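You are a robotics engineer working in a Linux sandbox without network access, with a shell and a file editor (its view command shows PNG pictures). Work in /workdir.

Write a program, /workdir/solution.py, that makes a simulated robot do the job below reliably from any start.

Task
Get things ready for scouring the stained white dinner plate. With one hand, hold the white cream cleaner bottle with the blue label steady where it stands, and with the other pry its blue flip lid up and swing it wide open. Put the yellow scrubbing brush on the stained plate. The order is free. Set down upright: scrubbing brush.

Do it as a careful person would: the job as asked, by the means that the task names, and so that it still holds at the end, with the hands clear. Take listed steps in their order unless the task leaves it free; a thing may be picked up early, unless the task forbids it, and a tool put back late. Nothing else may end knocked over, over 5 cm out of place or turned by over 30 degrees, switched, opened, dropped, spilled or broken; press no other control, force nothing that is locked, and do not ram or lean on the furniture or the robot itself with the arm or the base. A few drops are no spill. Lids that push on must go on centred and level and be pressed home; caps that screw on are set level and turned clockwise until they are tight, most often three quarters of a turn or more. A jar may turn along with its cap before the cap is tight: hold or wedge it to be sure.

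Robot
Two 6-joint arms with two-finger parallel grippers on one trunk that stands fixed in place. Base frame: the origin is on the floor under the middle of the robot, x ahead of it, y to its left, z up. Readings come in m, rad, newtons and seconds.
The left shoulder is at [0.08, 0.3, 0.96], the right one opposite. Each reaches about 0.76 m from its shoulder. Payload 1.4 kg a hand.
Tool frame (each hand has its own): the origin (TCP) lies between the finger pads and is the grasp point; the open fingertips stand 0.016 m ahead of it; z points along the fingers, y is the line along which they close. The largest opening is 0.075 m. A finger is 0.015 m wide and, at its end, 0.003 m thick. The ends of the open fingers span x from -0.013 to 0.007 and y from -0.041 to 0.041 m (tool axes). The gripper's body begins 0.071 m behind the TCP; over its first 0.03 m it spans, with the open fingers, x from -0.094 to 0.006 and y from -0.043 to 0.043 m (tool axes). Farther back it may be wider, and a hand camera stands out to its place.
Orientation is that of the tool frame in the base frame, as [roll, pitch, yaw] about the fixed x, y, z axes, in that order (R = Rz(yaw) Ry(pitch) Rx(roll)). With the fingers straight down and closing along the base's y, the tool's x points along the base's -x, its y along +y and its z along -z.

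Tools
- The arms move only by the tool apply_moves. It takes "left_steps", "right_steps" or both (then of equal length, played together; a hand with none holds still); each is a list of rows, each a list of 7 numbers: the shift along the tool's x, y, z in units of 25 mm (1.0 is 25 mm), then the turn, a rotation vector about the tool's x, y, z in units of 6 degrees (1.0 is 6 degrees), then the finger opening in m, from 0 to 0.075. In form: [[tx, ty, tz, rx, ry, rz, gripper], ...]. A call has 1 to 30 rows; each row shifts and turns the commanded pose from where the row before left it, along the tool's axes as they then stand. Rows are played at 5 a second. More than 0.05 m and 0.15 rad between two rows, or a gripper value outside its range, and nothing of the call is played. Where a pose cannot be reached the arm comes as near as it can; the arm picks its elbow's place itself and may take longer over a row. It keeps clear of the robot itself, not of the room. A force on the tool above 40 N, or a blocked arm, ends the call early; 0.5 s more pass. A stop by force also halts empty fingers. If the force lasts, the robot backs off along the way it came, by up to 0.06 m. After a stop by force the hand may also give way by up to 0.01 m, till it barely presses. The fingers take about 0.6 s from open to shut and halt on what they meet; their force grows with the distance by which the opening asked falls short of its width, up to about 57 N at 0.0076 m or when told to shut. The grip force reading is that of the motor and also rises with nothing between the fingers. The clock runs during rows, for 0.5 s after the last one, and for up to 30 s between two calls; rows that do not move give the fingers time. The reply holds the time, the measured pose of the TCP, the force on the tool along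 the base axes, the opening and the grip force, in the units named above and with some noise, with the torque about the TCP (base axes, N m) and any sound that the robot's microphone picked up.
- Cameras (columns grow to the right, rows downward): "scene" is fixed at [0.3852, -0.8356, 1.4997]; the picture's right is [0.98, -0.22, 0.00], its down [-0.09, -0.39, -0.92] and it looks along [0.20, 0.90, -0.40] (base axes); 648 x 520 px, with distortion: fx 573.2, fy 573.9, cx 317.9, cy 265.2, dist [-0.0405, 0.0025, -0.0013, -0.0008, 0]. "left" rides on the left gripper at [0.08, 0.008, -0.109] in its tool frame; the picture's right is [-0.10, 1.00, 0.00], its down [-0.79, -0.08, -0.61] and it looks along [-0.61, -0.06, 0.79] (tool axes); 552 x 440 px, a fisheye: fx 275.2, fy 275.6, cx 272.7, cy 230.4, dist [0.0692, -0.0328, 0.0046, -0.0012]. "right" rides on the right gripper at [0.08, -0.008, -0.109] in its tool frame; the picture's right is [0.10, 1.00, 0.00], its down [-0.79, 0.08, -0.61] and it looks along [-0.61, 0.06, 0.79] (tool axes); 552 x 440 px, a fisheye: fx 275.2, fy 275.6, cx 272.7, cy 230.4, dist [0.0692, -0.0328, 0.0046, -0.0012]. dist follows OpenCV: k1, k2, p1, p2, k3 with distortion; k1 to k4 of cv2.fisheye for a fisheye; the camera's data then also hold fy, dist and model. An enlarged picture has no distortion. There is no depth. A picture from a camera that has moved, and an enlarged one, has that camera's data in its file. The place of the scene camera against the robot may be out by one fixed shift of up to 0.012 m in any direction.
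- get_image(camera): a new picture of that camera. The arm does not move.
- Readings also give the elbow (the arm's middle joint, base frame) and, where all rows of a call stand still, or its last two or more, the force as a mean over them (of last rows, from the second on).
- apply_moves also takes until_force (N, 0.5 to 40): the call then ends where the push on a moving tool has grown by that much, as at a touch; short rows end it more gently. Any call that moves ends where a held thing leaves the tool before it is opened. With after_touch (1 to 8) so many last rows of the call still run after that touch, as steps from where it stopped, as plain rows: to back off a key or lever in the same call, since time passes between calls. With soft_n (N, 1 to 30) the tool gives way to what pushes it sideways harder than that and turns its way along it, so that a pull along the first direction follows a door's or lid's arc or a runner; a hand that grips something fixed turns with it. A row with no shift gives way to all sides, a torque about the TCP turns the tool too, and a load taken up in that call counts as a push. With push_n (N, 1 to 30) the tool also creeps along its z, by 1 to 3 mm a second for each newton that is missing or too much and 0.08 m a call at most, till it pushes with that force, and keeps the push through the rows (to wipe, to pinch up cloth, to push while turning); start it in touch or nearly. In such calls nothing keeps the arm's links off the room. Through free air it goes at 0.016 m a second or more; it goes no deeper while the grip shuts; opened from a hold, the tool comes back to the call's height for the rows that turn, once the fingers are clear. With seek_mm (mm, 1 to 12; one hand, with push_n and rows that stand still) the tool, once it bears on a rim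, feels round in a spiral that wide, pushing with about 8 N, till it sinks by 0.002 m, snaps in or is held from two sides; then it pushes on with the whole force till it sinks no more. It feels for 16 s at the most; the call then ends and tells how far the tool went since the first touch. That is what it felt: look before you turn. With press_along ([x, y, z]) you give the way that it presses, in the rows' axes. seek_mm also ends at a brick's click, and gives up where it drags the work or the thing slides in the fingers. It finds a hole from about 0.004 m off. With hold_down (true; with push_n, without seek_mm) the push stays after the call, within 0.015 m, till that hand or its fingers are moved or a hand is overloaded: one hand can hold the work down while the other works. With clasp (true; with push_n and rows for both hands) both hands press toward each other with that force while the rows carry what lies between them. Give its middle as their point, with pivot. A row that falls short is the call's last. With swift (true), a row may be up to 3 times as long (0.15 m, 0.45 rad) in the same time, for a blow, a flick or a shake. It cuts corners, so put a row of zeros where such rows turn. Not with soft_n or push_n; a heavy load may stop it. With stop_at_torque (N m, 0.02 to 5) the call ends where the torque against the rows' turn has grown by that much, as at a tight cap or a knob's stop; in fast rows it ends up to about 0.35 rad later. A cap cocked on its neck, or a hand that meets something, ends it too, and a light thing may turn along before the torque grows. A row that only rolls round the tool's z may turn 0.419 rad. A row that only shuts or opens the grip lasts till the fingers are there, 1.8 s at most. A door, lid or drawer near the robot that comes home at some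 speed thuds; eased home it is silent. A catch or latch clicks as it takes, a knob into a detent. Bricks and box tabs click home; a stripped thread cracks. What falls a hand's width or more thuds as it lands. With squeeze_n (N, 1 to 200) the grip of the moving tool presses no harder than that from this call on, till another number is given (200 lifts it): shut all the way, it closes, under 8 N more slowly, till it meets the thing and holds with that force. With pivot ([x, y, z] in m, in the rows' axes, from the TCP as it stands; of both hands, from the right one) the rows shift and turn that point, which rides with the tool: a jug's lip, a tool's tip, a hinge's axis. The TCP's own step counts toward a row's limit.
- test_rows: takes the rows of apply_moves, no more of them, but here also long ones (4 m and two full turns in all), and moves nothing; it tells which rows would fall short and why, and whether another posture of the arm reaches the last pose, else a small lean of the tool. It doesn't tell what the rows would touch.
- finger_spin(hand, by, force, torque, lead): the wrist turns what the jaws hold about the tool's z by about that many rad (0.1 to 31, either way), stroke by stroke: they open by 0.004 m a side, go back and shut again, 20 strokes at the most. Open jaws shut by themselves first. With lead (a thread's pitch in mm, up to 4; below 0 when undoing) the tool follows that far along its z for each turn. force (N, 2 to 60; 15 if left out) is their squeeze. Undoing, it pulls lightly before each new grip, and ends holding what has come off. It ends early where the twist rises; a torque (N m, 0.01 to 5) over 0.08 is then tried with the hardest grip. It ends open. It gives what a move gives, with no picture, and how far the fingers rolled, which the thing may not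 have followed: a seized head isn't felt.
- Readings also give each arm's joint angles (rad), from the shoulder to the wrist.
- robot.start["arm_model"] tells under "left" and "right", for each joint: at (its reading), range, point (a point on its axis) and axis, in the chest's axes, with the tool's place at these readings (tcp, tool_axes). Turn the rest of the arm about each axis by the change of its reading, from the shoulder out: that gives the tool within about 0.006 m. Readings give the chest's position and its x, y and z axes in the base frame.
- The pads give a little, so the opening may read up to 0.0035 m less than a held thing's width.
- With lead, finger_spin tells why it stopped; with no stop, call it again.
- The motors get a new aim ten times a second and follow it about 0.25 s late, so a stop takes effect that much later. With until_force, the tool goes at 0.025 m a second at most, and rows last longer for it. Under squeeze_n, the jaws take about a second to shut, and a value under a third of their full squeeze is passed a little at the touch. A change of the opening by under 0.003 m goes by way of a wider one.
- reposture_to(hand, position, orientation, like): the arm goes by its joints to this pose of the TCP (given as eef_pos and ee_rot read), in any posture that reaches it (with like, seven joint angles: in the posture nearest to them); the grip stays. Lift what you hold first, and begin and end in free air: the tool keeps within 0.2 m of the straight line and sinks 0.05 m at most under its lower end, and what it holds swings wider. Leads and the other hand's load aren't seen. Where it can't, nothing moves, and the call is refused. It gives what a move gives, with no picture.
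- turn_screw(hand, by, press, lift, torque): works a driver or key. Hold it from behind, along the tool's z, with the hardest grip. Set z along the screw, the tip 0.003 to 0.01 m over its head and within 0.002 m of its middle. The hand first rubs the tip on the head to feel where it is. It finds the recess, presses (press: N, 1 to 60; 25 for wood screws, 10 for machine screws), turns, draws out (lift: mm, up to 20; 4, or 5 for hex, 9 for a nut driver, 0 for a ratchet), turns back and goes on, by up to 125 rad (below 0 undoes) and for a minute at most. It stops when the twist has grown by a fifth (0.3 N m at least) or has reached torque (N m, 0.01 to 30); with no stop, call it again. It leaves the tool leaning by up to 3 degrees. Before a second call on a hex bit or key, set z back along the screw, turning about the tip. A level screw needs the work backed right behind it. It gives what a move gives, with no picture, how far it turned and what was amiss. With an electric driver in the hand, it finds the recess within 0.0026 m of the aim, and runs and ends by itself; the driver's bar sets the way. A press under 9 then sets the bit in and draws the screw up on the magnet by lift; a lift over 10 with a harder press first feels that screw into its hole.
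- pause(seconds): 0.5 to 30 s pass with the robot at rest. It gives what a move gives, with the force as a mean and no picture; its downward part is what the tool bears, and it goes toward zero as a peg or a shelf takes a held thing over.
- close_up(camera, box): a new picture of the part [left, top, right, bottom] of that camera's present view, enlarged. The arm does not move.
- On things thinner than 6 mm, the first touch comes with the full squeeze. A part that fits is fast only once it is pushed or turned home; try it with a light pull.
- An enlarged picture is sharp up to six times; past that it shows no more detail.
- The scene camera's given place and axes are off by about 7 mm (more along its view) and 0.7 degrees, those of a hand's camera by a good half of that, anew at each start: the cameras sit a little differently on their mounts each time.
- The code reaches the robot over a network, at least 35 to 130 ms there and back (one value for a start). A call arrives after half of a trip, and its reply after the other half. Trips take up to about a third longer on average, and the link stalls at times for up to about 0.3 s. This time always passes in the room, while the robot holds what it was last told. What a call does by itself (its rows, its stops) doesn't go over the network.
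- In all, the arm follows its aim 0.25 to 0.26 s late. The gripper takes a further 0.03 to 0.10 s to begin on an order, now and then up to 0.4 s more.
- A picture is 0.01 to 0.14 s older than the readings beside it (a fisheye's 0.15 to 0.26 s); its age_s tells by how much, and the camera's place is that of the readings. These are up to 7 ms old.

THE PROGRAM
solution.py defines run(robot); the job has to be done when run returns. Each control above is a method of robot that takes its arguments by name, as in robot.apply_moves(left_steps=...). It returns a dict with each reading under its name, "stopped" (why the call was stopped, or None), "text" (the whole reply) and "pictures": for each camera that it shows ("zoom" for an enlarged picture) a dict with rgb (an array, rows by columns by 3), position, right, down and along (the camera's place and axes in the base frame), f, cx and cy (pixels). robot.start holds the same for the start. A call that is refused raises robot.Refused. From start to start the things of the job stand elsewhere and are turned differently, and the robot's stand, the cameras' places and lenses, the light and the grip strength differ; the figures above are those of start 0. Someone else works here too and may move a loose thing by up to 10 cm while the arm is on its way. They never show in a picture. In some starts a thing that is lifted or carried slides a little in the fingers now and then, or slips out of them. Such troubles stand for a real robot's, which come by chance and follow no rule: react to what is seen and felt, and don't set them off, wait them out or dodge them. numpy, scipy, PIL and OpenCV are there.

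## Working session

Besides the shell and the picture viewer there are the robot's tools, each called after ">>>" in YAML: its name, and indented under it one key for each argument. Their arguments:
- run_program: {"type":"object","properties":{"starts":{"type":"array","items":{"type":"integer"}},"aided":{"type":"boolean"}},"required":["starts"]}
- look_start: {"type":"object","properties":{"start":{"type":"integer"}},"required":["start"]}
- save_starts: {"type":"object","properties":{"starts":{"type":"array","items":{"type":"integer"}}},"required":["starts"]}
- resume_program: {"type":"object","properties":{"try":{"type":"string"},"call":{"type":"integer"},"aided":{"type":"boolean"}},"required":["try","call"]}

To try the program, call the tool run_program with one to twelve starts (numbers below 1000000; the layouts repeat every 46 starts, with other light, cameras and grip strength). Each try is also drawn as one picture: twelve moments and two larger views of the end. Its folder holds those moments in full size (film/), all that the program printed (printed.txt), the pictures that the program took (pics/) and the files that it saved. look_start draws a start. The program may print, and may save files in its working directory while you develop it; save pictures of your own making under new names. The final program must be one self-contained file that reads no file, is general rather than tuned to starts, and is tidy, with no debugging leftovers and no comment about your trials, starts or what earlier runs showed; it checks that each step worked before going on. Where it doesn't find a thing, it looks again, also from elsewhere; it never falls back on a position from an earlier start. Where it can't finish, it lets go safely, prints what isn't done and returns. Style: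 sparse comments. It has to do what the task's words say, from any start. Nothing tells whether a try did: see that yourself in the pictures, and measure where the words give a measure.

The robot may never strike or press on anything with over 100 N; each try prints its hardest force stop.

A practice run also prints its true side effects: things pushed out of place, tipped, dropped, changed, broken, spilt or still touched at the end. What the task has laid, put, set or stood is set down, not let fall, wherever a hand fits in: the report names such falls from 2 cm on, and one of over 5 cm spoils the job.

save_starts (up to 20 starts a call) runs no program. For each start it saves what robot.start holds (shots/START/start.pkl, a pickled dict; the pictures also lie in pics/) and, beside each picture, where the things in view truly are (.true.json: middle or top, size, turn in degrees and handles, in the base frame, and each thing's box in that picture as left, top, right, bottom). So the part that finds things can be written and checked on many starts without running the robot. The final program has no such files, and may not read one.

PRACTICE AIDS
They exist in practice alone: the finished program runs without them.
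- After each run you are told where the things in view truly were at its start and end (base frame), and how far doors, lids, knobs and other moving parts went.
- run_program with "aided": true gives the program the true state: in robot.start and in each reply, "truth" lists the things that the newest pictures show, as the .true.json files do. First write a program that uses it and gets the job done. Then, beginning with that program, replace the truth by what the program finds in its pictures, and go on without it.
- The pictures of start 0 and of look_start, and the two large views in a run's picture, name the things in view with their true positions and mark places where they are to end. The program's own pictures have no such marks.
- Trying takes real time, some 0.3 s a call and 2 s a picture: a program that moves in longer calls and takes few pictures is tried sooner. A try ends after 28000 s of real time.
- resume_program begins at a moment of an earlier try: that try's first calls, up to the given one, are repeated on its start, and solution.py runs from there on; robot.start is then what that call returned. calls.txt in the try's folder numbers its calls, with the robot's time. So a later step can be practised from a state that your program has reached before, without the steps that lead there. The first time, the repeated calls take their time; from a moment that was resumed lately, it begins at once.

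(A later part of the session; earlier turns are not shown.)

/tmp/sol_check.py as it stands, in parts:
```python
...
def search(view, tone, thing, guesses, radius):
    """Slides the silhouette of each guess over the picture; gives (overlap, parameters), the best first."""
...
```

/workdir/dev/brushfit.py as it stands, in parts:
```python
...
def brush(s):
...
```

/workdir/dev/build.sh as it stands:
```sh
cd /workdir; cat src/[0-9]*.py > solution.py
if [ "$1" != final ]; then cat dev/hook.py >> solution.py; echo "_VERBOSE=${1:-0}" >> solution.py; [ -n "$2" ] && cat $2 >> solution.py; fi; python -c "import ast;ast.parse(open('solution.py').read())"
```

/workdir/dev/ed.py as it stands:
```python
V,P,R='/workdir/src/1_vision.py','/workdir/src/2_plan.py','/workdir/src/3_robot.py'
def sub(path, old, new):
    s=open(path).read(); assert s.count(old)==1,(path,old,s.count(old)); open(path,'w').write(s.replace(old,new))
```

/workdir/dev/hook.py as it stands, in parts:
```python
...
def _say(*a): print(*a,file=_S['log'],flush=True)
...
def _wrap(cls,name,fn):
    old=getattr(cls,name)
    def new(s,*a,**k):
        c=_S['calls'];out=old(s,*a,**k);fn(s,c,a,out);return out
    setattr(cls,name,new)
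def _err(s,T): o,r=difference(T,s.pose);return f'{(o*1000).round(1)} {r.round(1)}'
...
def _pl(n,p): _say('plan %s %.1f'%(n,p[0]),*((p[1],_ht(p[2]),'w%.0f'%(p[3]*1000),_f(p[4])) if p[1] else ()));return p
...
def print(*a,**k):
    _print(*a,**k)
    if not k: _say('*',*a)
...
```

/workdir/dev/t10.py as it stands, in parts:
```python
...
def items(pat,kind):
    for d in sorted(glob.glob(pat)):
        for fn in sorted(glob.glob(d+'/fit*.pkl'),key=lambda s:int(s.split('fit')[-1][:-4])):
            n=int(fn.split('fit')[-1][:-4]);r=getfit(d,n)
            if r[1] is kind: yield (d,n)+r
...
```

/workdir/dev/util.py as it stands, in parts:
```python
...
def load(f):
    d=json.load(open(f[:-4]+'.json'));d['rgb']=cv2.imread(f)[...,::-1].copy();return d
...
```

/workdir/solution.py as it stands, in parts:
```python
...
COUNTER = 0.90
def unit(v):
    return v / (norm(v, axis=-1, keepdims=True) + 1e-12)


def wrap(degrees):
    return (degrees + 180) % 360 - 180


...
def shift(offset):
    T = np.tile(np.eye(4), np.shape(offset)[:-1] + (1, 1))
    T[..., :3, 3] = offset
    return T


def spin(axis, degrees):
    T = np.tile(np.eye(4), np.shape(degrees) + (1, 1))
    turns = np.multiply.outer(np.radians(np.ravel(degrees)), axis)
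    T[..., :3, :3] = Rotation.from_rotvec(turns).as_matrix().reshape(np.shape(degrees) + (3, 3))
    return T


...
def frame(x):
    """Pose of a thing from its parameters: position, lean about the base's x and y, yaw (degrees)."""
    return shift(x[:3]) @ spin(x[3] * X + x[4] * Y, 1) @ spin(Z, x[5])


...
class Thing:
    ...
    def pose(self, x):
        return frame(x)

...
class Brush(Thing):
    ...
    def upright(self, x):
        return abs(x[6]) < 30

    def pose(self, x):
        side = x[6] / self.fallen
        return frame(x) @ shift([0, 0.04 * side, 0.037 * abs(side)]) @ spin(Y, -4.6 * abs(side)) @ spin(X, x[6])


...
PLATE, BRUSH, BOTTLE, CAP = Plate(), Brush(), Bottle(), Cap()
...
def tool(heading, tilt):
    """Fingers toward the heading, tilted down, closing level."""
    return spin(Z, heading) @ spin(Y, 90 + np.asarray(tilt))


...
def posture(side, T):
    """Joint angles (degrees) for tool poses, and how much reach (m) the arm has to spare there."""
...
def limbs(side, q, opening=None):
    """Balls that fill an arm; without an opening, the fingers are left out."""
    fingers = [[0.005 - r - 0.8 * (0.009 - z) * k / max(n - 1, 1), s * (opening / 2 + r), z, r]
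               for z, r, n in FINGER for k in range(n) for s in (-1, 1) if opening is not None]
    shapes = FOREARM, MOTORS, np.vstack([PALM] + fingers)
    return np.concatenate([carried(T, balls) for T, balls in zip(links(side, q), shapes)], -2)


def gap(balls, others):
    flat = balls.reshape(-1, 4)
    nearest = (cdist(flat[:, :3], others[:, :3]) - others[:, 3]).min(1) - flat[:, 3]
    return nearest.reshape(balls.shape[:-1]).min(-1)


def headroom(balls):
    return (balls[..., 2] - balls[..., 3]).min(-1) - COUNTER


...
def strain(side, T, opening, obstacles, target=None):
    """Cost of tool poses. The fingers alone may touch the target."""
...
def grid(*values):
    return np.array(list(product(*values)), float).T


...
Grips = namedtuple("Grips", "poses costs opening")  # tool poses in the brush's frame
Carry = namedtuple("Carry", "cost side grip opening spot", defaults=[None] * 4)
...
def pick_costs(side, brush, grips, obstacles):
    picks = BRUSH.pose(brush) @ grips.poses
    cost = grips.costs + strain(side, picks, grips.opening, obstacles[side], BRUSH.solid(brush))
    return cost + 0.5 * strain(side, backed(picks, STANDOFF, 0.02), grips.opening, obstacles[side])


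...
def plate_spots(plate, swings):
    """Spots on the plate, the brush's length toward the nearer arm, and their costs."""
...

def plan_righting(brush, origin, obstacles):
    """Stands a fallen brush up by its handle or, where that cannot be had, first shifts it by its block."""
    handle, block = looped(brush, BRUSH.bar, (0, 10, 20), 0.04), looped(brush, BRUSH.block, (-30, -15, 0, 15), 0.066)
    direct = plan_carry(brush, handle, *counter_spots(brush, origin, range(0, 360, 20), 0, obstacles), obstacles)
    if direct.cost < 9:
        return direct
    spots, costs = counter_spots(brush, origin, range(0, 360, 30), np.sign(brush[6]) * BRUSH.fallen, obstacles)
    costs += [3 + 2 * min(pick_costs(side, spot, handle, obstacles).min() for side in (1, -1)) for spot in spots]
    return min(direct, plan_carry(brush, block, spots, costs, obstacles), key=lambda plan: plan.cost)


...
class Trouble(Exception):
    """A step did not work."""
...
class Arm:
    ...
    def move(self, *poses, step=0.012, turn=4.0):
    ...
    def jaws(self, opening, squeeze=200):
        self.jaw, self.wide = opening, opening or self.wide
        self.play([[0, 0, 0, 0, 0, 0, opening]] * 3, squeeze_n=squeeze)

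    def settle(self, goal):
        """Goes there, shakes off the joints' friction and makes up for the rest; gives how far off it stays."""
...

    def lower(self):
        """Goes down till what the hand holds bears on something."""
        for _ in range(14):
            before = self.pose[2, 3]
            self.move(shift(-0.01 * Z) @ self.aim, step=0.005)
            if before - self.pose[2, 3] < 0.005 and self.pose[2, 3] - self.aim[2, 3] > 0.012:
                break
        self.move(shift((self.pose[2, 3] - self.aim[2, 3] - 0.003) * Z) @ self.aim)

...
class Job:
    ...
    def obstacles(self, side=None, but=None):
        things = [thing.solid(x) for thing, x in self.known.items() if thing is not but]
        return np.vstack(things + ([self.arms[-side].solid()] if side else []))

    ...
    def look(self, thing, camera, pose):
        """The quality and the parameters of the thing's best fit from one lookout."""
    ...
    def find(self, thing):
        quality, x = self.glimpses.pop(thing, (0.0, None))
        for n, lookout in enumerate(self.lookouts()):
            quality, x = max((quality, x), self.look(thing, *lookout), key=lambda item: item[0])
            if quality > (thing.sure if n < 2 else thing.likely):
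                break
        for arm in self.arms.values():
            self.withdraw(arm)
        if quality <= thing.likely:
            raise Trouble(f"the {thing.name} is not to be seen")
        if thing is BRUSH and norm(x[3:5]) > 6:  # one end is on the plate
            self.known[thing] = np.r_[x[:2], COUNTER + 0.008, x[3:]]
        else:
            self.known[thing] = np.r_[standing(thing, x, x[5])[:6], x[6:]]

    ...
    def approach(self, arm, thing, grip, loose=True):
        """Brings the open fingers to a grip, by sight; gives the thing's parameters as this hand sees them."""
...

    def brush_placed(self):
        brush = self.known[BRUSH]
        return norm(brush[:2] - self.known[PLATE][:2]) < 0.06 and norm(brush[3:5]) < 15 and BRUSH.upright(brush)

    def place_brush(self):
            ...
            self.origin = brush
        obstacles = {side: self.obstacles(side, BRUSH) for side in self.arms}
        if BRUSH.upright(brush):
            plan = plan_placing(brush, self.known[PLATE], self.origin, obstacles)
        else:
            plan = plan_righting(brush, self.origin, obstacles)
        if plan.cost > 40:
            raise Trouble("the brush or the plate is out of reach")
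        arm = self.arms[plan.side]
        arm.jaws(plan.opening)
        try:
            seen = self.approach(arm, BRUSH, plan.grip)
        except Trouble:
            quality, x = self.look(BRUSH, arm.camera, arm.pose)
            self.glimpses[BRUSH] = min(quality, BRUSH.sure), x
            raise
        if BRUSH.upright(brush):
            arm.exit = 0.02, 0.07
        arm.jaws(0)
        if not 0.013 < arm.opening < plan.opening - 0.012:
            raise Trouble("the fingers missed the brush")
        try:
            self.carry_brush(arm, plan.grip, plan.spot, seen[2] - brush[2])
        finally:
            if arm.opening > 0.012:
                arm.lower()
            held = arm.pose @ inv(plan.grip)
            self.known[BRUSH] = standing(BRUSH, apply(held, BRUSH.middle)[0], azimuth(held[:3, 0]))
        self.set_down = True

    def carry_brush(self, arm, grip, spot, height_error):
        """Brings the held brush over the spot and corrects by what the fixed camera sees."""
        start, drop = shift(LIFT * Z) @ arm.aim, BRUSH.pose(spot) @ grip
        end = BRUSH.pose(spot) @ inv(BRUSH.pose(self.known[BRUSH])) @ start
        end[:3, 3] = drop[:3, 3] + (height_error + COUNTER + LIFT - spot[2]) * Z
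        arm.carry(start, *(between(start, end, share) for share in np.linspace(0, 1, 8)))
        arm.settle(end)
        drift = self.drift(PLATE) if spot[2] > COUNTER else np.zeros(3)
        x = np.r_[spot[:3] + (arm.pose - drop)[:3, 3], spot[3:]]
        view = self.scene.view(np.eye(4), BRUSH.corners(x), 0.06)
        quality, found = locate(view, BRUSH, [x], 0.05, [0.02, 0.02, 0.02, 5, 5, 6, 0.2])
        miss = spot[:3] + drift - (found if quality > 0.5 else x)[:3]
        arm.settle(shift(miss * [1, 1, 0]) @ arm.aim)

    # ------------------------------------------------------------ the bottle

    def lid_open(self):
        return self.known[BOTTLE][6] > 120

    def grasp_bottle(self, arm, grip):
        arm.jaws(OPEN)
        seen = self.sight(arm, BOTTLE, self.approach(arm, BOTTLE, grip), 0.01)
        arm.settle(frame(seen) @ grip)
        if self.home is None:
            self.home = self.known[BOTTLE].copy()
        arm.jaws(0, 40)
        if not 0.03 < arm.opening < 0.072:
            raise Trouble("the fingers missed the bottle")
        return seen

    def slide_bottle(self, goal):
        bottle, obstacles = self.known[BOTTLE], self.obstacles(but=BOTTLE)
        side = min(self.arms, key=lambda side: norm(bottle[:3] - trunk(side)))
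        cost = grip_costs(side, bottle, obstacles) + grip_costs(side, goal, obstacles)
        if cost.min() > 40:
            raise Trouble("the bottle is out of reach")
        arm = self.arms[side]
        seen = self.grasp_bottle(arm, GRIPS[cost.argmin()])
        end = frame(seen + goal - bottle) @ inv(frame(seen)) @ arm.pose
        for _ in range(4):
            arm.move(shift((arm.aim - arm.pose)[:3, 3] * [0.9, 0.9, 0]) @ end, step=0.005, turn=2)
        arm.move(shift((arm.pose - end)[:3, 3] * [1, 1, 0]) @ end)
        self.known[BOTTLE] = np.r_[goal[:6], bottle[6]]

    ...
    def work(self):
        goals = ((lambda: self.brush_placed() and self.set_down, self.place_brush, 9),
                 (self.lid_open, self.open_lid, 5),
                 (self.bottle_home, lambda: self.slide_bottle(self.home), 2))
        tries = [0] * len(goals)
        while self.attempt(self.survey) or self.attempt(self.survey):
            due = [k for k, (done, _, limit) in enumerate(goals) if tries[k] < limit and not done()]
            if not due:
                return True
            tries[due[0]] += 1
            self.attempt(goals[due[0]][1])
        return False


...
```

```bash
cd /workdir && cmp solution.py runs/058_start487/solution.py && echo same; cat > dev/t51.py <<'EOF'
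import sys,pickle;sys.path.insert(0,'/workdir');sys.path.insert(0,'/workdir/dev')
from solution import *
D=pickle.load(open('/workdir/dev/t50.pkl','rb'))
def corner(back):
    end, roll, tilt = grid((0, 180), (-24,-12, 0, 12,24), (12,16, 20, 25, 30, 37))
    poses = shift(BRUSH.bar) @ spin(Z, end) @ shift(-0.052*X) @ spin(X, roll) @ shift(-0.004 * Z) @ tool(0, tilt) @ shift(-back*Z)
    return Grips(poses, abs(tilt - 25) / 60 + (roll / 15) ** 2, 0.06)
for s,(spot,plate,ob) in D.items():
    short=norm(spot[:2]-plate[:2])
    if short<0.015: continue
    line=f'{s} short {short*1000:.0f}'
    for extra in (0,0.015):
        d=unit(plate[:2]-spot[:2]);brush=spot.copy();brush[:2]-=extra*d;brush[2]=COUNTER+0.013
        brush[3:5]=7*np.cross(Z,np.r_[d,0])[:2]
        g=corner(0.007);best=(np.inf,)
        spots,costs=plate_spots(plate,range(-30,31,10))
        costs=(norm(spots[:,:2]-plate[:2],axis=1)/0.008)**2+abs(wrap(spots[:,5]-brush[5]))/20
        spots[:,2]=COUNTER+0.008
        goals=np.stack([BRUSH.pose(x) for x in spots])
        for side in (1,-1):
            c=pick_costs(side,brush,g,ob)
            for k in np.flatnonzero(c<30):
                t=c[k]+costs+0.5*strain(side,goals@g.poses[k],0.03,ob[side])
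                j=t.argmin()
                if t[j]<best[0]: best=(t[j],side,k,j,c[k])
        if best[0]<np.inf:
            t,side,k,j,c=best;G=g.poses[k];T=goals[j]@G;q,reach=posture(side,T);body=limbs(side,q,0.03)
            line+=' | cost %.1f (pick %.1f) side %d tilt %.0f roll %.0f left %.0f turn %.0f reach %.0f head %.0f gap %.0f'%(t,c,side,np.degrees(np.arcsin(-G[2,2])),np.degrees(np.arcsin(G[2,1])),norm(spots[j,:2]-plate[:2])*1000,wrap(spots[j,5]-brush[5]),reach*1000,headroom(body)*1000,gap(body,ob[side])*1000)
        else: line+=' | none'
    print(line)
EOF
python dev/t51.py
```

```text
same
1 short 20 | cost 0.5 (pick 0.2) side -1 tilt 16 roll 0 left 0 turn 0 reach 43 head 11 gap 41 | cost 0.1 (pick 0.1) side -1 tilt 20 roll 0 left 0 turn 0 reach 30 head 21 gap 47
2 short 20 | cost 1.1 (pick 0.8) side -1 tilt 16 roll 0 left 0 turn 0 reach 29 head 11 gap 40 | cost 0.5 (pick 0.2) side -1 tilt 16 roll 0 left 0 turn 0 reach 29 head 11 gap 40
5 short 30 | cost 1.8 (pick 1.0) side -1 tilt 16 roll 0 left 0 turn 0 reach 16 head 11 gap 22 | cost 0.9 (pick 0.2) side -1 tilt 16 roll 0 left 0 turn 0 reach 16 head 11 gap 22
7 short 30 | cost 0.5 (pick 0.1) side -1 tilt 16 roll 0 left 0 turn 0 reach 38 head 11 gap 41 | cost 0.1 (pick 0.1) side -1 tilt 20 roll 0 left 0 turn 0 reach 26 head 21 gap 47
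10 short 40 | cost 0.8 (pick 0.3) side -1 tilt 16 roll 0 left 0 turn 0 reach 19 head 11 gap 40 | cost 0.6 (pick 0.1) side -1 tilt 16 roll 0 left 0 turn 0 reach 19 head 11 gap 40
11 short 20 | cost 0.6 (pick 0.5) side -1 tilt 20 roll 0 left 0 turn 0 reach 34 head 21 gap 29 | cost 0.1 (pick 0.1) side -1 tilt 20 roll 0 left 0 turn 0 reach 34 head 21 gap 29
12 short 30 | cost 1.6 (pick 1.0) side -1 tilt 16 roll 0 left 0 turn 0 reach 17 head 11 gap 22 | cost 0.9 (pick 0.2) side -1 tilt 16 roll 0 left 0 turn 0 reach 17 head 11 gap 22
13 short 20 | cost 0.9 (pick 0.5) side -1 tilt 16 roll 0 left 0 turn 0 reach 33 head 11 gap 41 | cost 0.5 (pick 0.1) side -1 tilt 16 roll 0 left 0 turn 0 reach 33 head 11 gap 41
14 short 20 | cost 0.1 (pick 0.1) side -1 tilt 20 roll 0 left 0 turn 0 reach 55 head 21 gap 46 | cost 0.0 (pick 0.0) side -1 tilt 25 roll 0 left 0 turn 0 reach 38 head 33 gap 53
18 short 20 | cost 0.6 (pick 0.5) side -1 tilt 20 roll 0 left 0 turn 0 reach 34 head 21 gap 29 | cost 0.2 (pick 0.1) side -1 tilt 20 roll 0 left 0 turn 0 reach 34 head 21 gap 29
20 short 30 | cost 0.5 (pick 0.1) side -1 tilt 16 roll 0 left 0 turn 0 reach 38 head 11 gap 40 | cost 0.1 (pick 0.1) side -1 tilt 20 roll 0 left 0 turn 0 reach 26 head 21 gap 46
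21 short 30 | cost 3.0 (pick 1.2) side -1 tilt 12 roll 12 left 0 turn 0 reach 21 head 3 gap 17 | cost 1.9 (pick 0.7) side -1 tilt 16 roll 0 left 0 turn 0 reach 6 head 11 gap 23
22 short 30 | cost 1.9 (pick 1.4) side -1 tilt 16 roll 12 left 0 turn 0 reach 19 head 12 gap 24 | cost 1.0 (pick 0.2) side -1 tilt 16 roll 0 left 0 turn 0 reach 15 head 11 gap 22
24 short 30 | cost 0.5 (pick 0.2) side -1 tilt 16 roll 0 left 0 turn 0 reach 34 head 11 gap 40 | cost 0.2 (pick 0.1) side -1 tilt 20 roll 0 left 0 turn 0 reach 21 head 21 gap 46
25 short 20 | cost 1.2 (pick 0.9) side -1 tilt 16 roll 0 left 0 turn 0 reach 29 head 11 gap 40 | cost 0.5 (pick 0.2) side -1 tilt 16 roll 0 left 0 turn 0 reach 29 head 11 gap 40
26 short 30 | cost 0.5 (pick 0.1) side -1 tilt 16 roll 0 left 0 turn 0 reach 37 head 11 gap 40 | cost 0.2 (pick 0.1) side -1 tilt 20 roll 0 left 0 turn 0 reach 24 head 21 gap 46
27 short 30 | cost 2.6 (pick 1.8) side -1 tilt 16 roll -12 left 0 turn 0 reach 14 head 12 gap 23 | cost 1.5 (pick 0.5) side -1 tilt 16 roll 0 left 0 turn 0 reach 9 head 11 gap 23
28 short 30 | cost 0.5 (pick 0.2) side -1 tilt 16 roll 0 left 0 turn 0 reach 32 head 11 gap 40 | cost 0.3 (pick 0.1) side -1 tilt 20 roll 0 left 0 turn 0 reach 20 head 21 gap 46
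36 short 30 | cost 0.5 (pick 0.1) side -1 tilt 16 roll 0 left 0 turn 0 reach 38 head 11 gap 41 | cost 0.1 (pick 0.1) side -1 tilt 20 roll 0 left 0 turn 0 reach 25 head 21 gap 46
39 short 20 | cost 0.2 (pick 0.1) side -1 tilt 20 roll 0 left 0 turn 0 reach 54 head 21 gap 29 | cost 0.0 (pick 0.0) side -1 tilt 25 roll 0 left 0 turn 0 reach 37 head 33 gap 37
41 short 20 | cost 0.5 (pick 0.2) side -1 tilt 16 roll 0 left 0 turn 0 reach 42 head 11 gap 40 | cost 0.2 (pick 0.1) side -1 tilt 20 roll 0 left 0 turn 0 reach 30 head 21 gap 46
45 short 20 | cost 2.1 (pick 1.6) side -1 tilt 16 roll -12 left 0 turn 0 reach 26 head 12 gap 23 | cost 0.9 (pick 0.4) side -1 tilt 16 roll 0 left 0 turn 0 reach 21 head 11 gap 22
```

```bash
cd /workdir && cat > dev/t52.py <<'EOF'
import glob,re,sys,numpy as np
for d in sorted(glob.glob('/workdir/runs/05[456]_*')):
    try: L=[l for l in open(d+'/dbg.txt') if l.startswith('fit')]
    except: continue
    def last(n):
        c=[l for l in L if l.split()[2]==n and l.strip().endswith('0.04') and float(re.search(r'q([\d.]+)',l)[1])>0.6]
        l=c[-1];a=re.findall(r'\[(.*?)\]',l)
        return [np.array([float(v) for v in re.split(r'[ |]',x)]) for x in a[:2]],l.split()[-2]
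    (b,bt),cb=last('Brush');(p,pt),cp=last('Plate')
    e,t=(b[:2]-p[:2]),(bt[:2]-pt[:2])
    print(d.split('start')[1],cb,cp,'est',e,'true',t,'err %.0f'%np.linalg.norm(e-t),'lean est %.1f true %.1f'%(np.hypot(*b[3:5]),bt[3]),'z',b[2]-p[2])
EOF
python dev/t52.py
```

```text
208 S S est [-2. -3.] true [-2. -1.] err 2 lean est 2.0 true 0.0 z 2.0
210 S S est [-32.  -4.] true [-28.  -7.] err 5 lean est 6.8 true 6.0 z 9.0
212 S S est [1. 3.] true [-1.  0.] err 4 lean est 0.5 true 0.0 z 2.0
213 S S est [3. 0.] true [4. 4.] err 4 lean est 1.0 true 0.0 z 1.0
214 S S est [4. 0.] true [ 4. -1.] err 1 lean est 1.7 true 0.0 z 3.0
215 S S est [4. 1.] true [ 4. -2.] err 3 lean est 1.6 true 0.0 z 2.0
216 S S est [-4.  4.] true [-4.  8.] err 4 lean est 2.0 true 0.0 z 2.0
218 S S est [-25.  -2.] true [-28.  -6.] err 5 lean est 5.7 true 6.0 z 7.0
220 H S est [-16. -12.] true [-18. -18.] err 6 lean est 1.9 true 6.0 z 48.0
221 S S est [-2.  2.] true [-2.  1.] err 1 lean est 2.1 true 0.0 z 3.0
223 S S est [-6. -2.] true [-5. -4.] err 2 lean est 2.0 true 0.0 z 3.0
225 H S est [-21.   3.] true [-23.   1.] err 3 lean est 6.2 true 6.0 z 4.0
226 S S est [2. 0.] true [2. 0.] err 0 lean est 1.3 true 0.0 z 4.0
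227 S S est [-3.  0.] true [-5.  0.] err 2 lean est 1.3 true 0.0 z 1.0
228 S S est [-27.   4.] true [-24.   0.] err 5 lean est 5.4 true 6.0 z 8.0
229 S S est [-2. -5.] true [-2. -7.] err 2 lean est 2.6 true 0.0 z 4.0
231 S S est [-4. -2.] true [-2.  0.] err 3 lean est 0.9 true 0.0 z 6.0
234 S S est [0. 1.] true [ 1. -2.] err 3 lean est 1.6 true 0.0 z 2.0
235 S S est [-23.  -1.] true [-19.  -7.] err 7 lean est 5.5 true 5.0 z 5.0
237 S S est [-2.  3.] true [-3.  2.] err 1 lean est 1.6 true 0.0 z 4.0
238 S S est [ 0. -3.] true [ 1. -8.] err 5 lean est 2.1 true 0.0 z 0.0
240 S S est [-30.  -8.] true [-30.  -9.] err 1 lean est 6.4 true 6.0 z 10.0
145 S S est [-30.  -8.] true [-27.  -8.] err 3 lean est 6.3 true 6.0 z 10.0
165 S S est [-32. -16.] true [-28. -13.] err 5 lean est 6.9 true 6.0 z 12.0
173 S S est [-4.  4.] true [-5.  1.] err 3 lean est 1.5 true 0.0 z 1.0
178 S S est [3. 0.] true [4. 1.] err 1 lean est 1.6 true 0.0 z 4.0
229 S S est [-45. -12.] true [-40.  -9.] err 6 lean est 7.4 true 7.0 z 12.0
257 S S est [-25.  -6.] true [-26.  -9.] err 3 lean est 5.5 true 6.0 z 9.0
263 S S est [-5. -3.] true [-4.  1.] err 4 lean est 1.5 true 0.0 z 1.0
265 S S est [-2.  2.] true [-3.  0.] err 2 lean est 1.1 true 0.0 z 2.0
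```

```bash
cd /workdir && cp solution.py dev/final_v5.py && cat > dev/e50.py <<'EOF'
import sys;sys.path.insert(0,'dev')
from ed import *
sub(P,'''def plan_righting(brush, origin, obstacles):''','''def plan_centring(brush, spot, obstacles):
    """The best hand and grip to slide the brush by; the handle's near corner gives the longest reach."""
    end, roll, tilt = grid((0, 180), (-12, 0, 12), (16, 18, 20, 25, 30, 37))
    poses = shift(BRUSH.bar) @ spin(Z, end) @ shift([-0.052, 0, -0.004]) @ spin(X, roll) @ tool(0, tilt)
    grips, plans = Grips(poses @ shift(-0.007 * Z), abs(tilt - 25) / 60 + (roll / 15) ** 2, 0.06), []
    for side in (1, -1):
        cost = pick_costs(side, brush, grips, obstacles)
        cost += strain(side, BRUSH.pose(spot) @ grips.poses, 0.03, obstacles[side])
        plans.append(Carry(cost.min(), side, grips.poses[cost.argmin()], grips.opening, spot))
    return min(plans, key=lambda plan: plan.cost)


def plan_righting(brush, origin, obstacles):''')
sub(R,'''    def lower(self):''','''    def slide(self, end):
        """Draws what the hand holds to a pose, making up for how far the arm trails, and then stops pulling."""
        for _ in range(4):
            self.move(shift((self.aim - self.pose)[:3, 3] * [0.9, 0.9, 0]) @ end, step=0.005, turn=2)
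        self.move(shift((self.pose - end)[:3, 3] * [1, 1, 0]) @ end)

    def lower(self):''')
sub(R,'''        end = frame(seen + goal - bottle) @ inv(frame(seen)) @ arm.pose
        for _ in range(4):
            arm.move(shift((arm.aim - arm.pose)[:3, 3] * [0.9, 0.9, 0]) @ end, step=0.005, turn=2)
        arm.move(shift((arm.pose - end)[:3, 3] * [1, 1, 0]) @ end)
''','''        arm.slide(frame(seen + goal - bottle) @ inv(frame(seen)) @ arm.pose)
''')
sub(R,'''        if thing is BRUSH and norm(x[3:5]) > 6:  # one end is on the plate
''','''        if thing is BRUSH and (norm(x[3:5]) > 6 or self.off_centre(x) < 0.06):  # wholly or partly on the plate
''')
sub(R,'''    def brush_placed(self):
        brush = self.known[BRUSH]
        return norm(brush[:2] - self.known[PLATE][:2]) < 0.06 and norm(brush[3:5]) < 15 and BRUSH.upright(brush)
''','''    def off_centre(self, brush):
        return norm(brush[:2] - self.known[PLATE][:2])

    def brush_placed(self):
        brush = self.known[BRUSH]
        return self.off_centre(brush) < 0.06 and norm(brush[3:5]) < 15 and BRUSH.upright(brush)

    def brush_short(self):
        return self.brush_placed() and self.off_centre(self.known[BRUSH]) > 0.015

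    def grasp_brush(self, arm, plan, squeeze=200):
        arm.jaws(plan.opening)
        try:
            seen = self.approach(arm, BRUSH, plan.grip)
        except Trouble:
            quality, x = self.look(BRUSH, arm.camera, arm.pose)
            self.glimpses[BRUSH] = min(quality, BRUSH.sure), x
            raise
        if BRUSH.upright(self.known[BRUSH]):
            arm.exit = 0.02, 0.07
        arm.jaws(0, squeeze)
        if not 0.013 < arm.opening < plan.opening - 0.012:
            raise Trouble("the fingers missed the brush")
        return seen
''')
sub(R,'''        arm = self.arms[plan.side]
        arm.jaws(plan.opening)
        try:
            seen = self.approach(arm, BRUSH, plan.grip)
        except Trouble:
            quality, x = self.look(BRUSH, arm.camera, arm.pose)
            self.glimpses[BRUSH] = min(quality, BRUSH.sure), x
            raise
        if BRUSH.upright(brush):
            arm.exit = 0.02, 0.07
        arm.jaws(0)
        if not 0.013 < arm.opening < plan.opening - 0.012:
            raise Trouble("the fingers missed the brush")
''','''        arm = self.arms[plan.side]
        seen = self.grasp_brush(arm, plan)
''')
sub(R,'''        arm.settle(shift(miss * [1, 1, 0]) @ arm.aim)
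''','''        arm.settle(shift(miss * [1, 1, 0]) @ arm.aim)

    def centre_brush(self):
        """Slides the brush off the rim into the middle of a plate that was too far to carry it to."""
        brush = self.known[BRUSH]
        spot = np.r_[self.known[PLATE][:2], brush[2], 0, 0, brush[5:]]
        plan = plan_centring(brush, spot, {side: self.obstacles(side, BRUSH) for side in self.arms})
        if plan.cost > 10:
            raise Trouble("the plate's middle is out of reach")
        arm = self.arms[plan.side]
        self.grasp_brush(arm, plan, 12)
        end = BRUSH.pose(spot) @ inv(BRUSH.pose(brush)) @ arm.pose
        end[2, 3] = arm.pose[2, 3]
        arm.slide(end)
        arm.lower()
        self.known[BRUSH] = spot
''')
sub(R,'''                 (self.lid_open, self.open_lid, 5),''','''                 (lambda: not self.brush_short(), self.centre_brush, 2),
                 (self.lid_open, self.open_lid, 5),''')
EOF
python dev/e50.py && cat >> dev/hook.py <<'EOF'
_pc=plan_centring
def plan_centring(*a): return _pl('centre',_pc(*a))
_wrap(Arm,'slide',lambda s,c,a,o:_say('  slide',_err(s,a[0])))
EOF
bash dev/build.sh 0 && echo built
```

```text
built
```

>>> run_program:
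  starts: [465,346,481]
  aided: true

```text
start 465: the program ran to its end; ended at 245 s after 166 calls; force stops 0; side effects: none; picture: runs/059_start465/film.png
truly, at the start (base frame, m): cream cleaner middle [0.522, 0.207, 1.003], turned 86.0 degrees; cream cleaner flip lid middle [0.522, 0.207, 1.11], turned to -0.0 degrees (shut 0.0, open 150.0); scrubbing brush middle [0.514, -0.081, 0.942], turned -138.0 degrees; dinner plate middle [0.82, -0.194, 0.912], turned -90.0 degrees; dishwasher power button middle [0.445, 0.28, 0.771], slid to -0.0 (shut 0.0, open 0.002); dishwasher program dial middle [0.436, 0.22, 0.777], turned to 0.0 degrees (shut 0.0, open 240.0); dishwasher start button middle [0.445, -0.06, 0.771], slid to -0.0 (shut 0.0, open 0.002); middle cupboard drawer middle [0.656, -0.386, 0.771], slid to 0.0 (shut 0.0, open 0.473)
truly, at the end (base frame, m): cream cleaner middle [0.522, 0.207, 1.003], turned 87.0 degrees; cream cleaner flip lid middle [0.483, 0.209, 1.115], turned to 146.0 degrees (shut 0.0, open 150.0); scrubbing brush middle [0.768, -0.2, 0.957], turned 153.0 degrees; dinner plate middle [0.82, -0.194, 0.912], turned -90.0 degrees; dishwasher program dial middle [0.436, 0.22, 0.777], turned to 0.0 degrees (shut 0.0, open 240.0)
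truly, parts that move: cream cleaner flip lid turns from 0 (shut) to 150 (open) degrees: -0 at the start, -0 to 146 on the way, 146 at the end; dishwasher power button slides from 0 (shut) to 2 (open) mm: -0 at the start, -0 to -0 on the way, -0 at the end; dishwasher program dial turns from 0 (shut) to 240 (open) degrees: 0 at the start, 0 to 0 on the way, 0 at the end; dishwasher start button slides from 0 (shut) to 2 (open) mm: -0 at the start, -0 to -0 on the way, -0 at the end; middle cupboard drawer slides from 0 (shut) to 473 (open) mm: 0 at the start, 0 to 0 on the way, 0 at the end
the plate's middle is out of reach
the plate's middle is out of reach

start 346: the program ran to its end; ended at 456 s after 308 calls; force stops 0; side effects: none; picture: runs/059_start346/film.png
truly, at the start (base frame, m): cream cleaner middle [0.516, 0.172, 1.003], turned 76.0 degrees; cream cleaner flip lid middle [0.516, 0.172, 1.11], turned to -0.0 degrees (shut 0.0, open 150.0); scrubbing brush middle [0.579, -0.039, 0.942], turned 41.0 degrees; dinner plate middle [0.82, -0.16, 0.912], turned -90.0 degrees; dishwasher start button middle [0.445, -0.26, 0.771], slid to -0.0 (shut 0.0, open 0.002); dishwasher power button middle [0.445, 0.08, 0.771], slid to -0.0 (shut 0.0, open 0.002); dishwasher program dial middle [0.436, 0.02, 0.777], turned to 0.0 degrees (shut 0.0, open 240.0)
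truly, at the end (base frame, m): cream cleaner middle [0.515, 0.174, 1.003], turned 76.0 degrees; cream cleaner flip lid middle [0.477, 0.184, 1.114], turned to 150.0 degrees (shut 0.0, open 150.0); scrubbing brush middle [0.825, -0.156, 0.948], turned -4.0 degrees; dinner plate middle [0.82, -0.16, 0.912], turned -90.0 degrees; dishwasher start button middle [0.445, -0.26, 0.771], slid to -0.0 (shut 0.0, open 0.002)
truly, parts that move: cream cleaner flip lid turns from 0 (shut) to 150 (open) degrees: -0 at the start, -0 to 150 on the way, 150 at the end; dishwasher start button slides from 0 (shut) to 2 (open) mm: -0 at the start, -0 to -0 on the way, -0 at the end; dishwasher power button slides from 0 (shut) to 2 (open) mm: -0 at the start, -0 to -0 on the way, -0 at the end; dishwasher program dial turns from 0 (shut) to 240 (open) degrees: 0 at the start, 0 to 0 on the way, 0 at the end; middle cupboard drawer slides from 0 (shut) to 473 (open) mm: 0 at the start, 0 to 0 on the way, 0 at the end; pull nozzle slides from 0 (shut) to 4 (open) mm: -0 at the start, -0 to -0 on the way, -0 at the end
the right hand was stopped: stopped in row 2 (right hand): the held thing left the tool; the commanded pose is now the measured one

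start 481: the program ran to its end; ended at 350 s after 242 calls; force stops 0; side effects: none; picture: runs/059_start481/film.png
truly, at the start (base frame, m): cream cleaner middle [0.559, 0.11, 1.003], turned 151.0 degrees; cream cleaner flip lid middle [0.559, 0.11, 1.11], turned to -0.0 degrees (shut 0.0, open 150.0); scrubbing brush middle [0.547, -0.146, 0.942], turned -144.0 degrees; dinner plate middle [0.818, -0.125, 0.912], turned 92.0 degrees; dishwasher start button middle [0.495, -0.21, 0.771], slid to -0.0 (shut 0.0, open 0.002); dishwasher power button middle [0.495, 0.13, 0.771], slid to -0.0 (shut 0.0, open 0.002); dishwasher program dial middle [0.486, 0.07, 0.777], turned to 0.0 degrees (shut 0.0, open 240.0); middle cupboard drawer middle [0.706, -0.536, 0.771], slid to 0.0 (shut 0.0, open 0.473)
truly, at the end (base frame, m): cream cleaner middle [0.561, 0.108, 1.003], turned 150.0 degrees; cream cleaner flip lid middle [0.542, 0.074, 1.116], turned to 142.9 degrees (shut 0.0, open 150.0); scrubbing brush middle [0.812, -0.125, 0.948], turned -150.0 degrees; dinner plate middle [0.818, -0.125, 0.912], turned 92.0 degrees
truly, parts that move: cream cleaner flip lid turns from 0 (shut) to 150 (open) degrees: -0 at the start, -0 to 142.9 on the way, 142.9 at the end; dishwasher start button slides from 0 (shut) to 2 (open) mm: -0 at the start, -0 to -0 on the way, -0 at the end; dishwasher power button slides from 0 (shut) to 2 (open) mm: -0 at the start, -0 to -0 on the way, -0 at the end; dishwasher program dial turns from 0 (shut) to 240 (open) degrees: 0 at the start, 0 to 0 on the way, 0 at the end; middle cupboard drawer slides from 0 (shut) to 473 (open) mm: 0 at the start, 0 to 0 on the way, 0 at the end
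```

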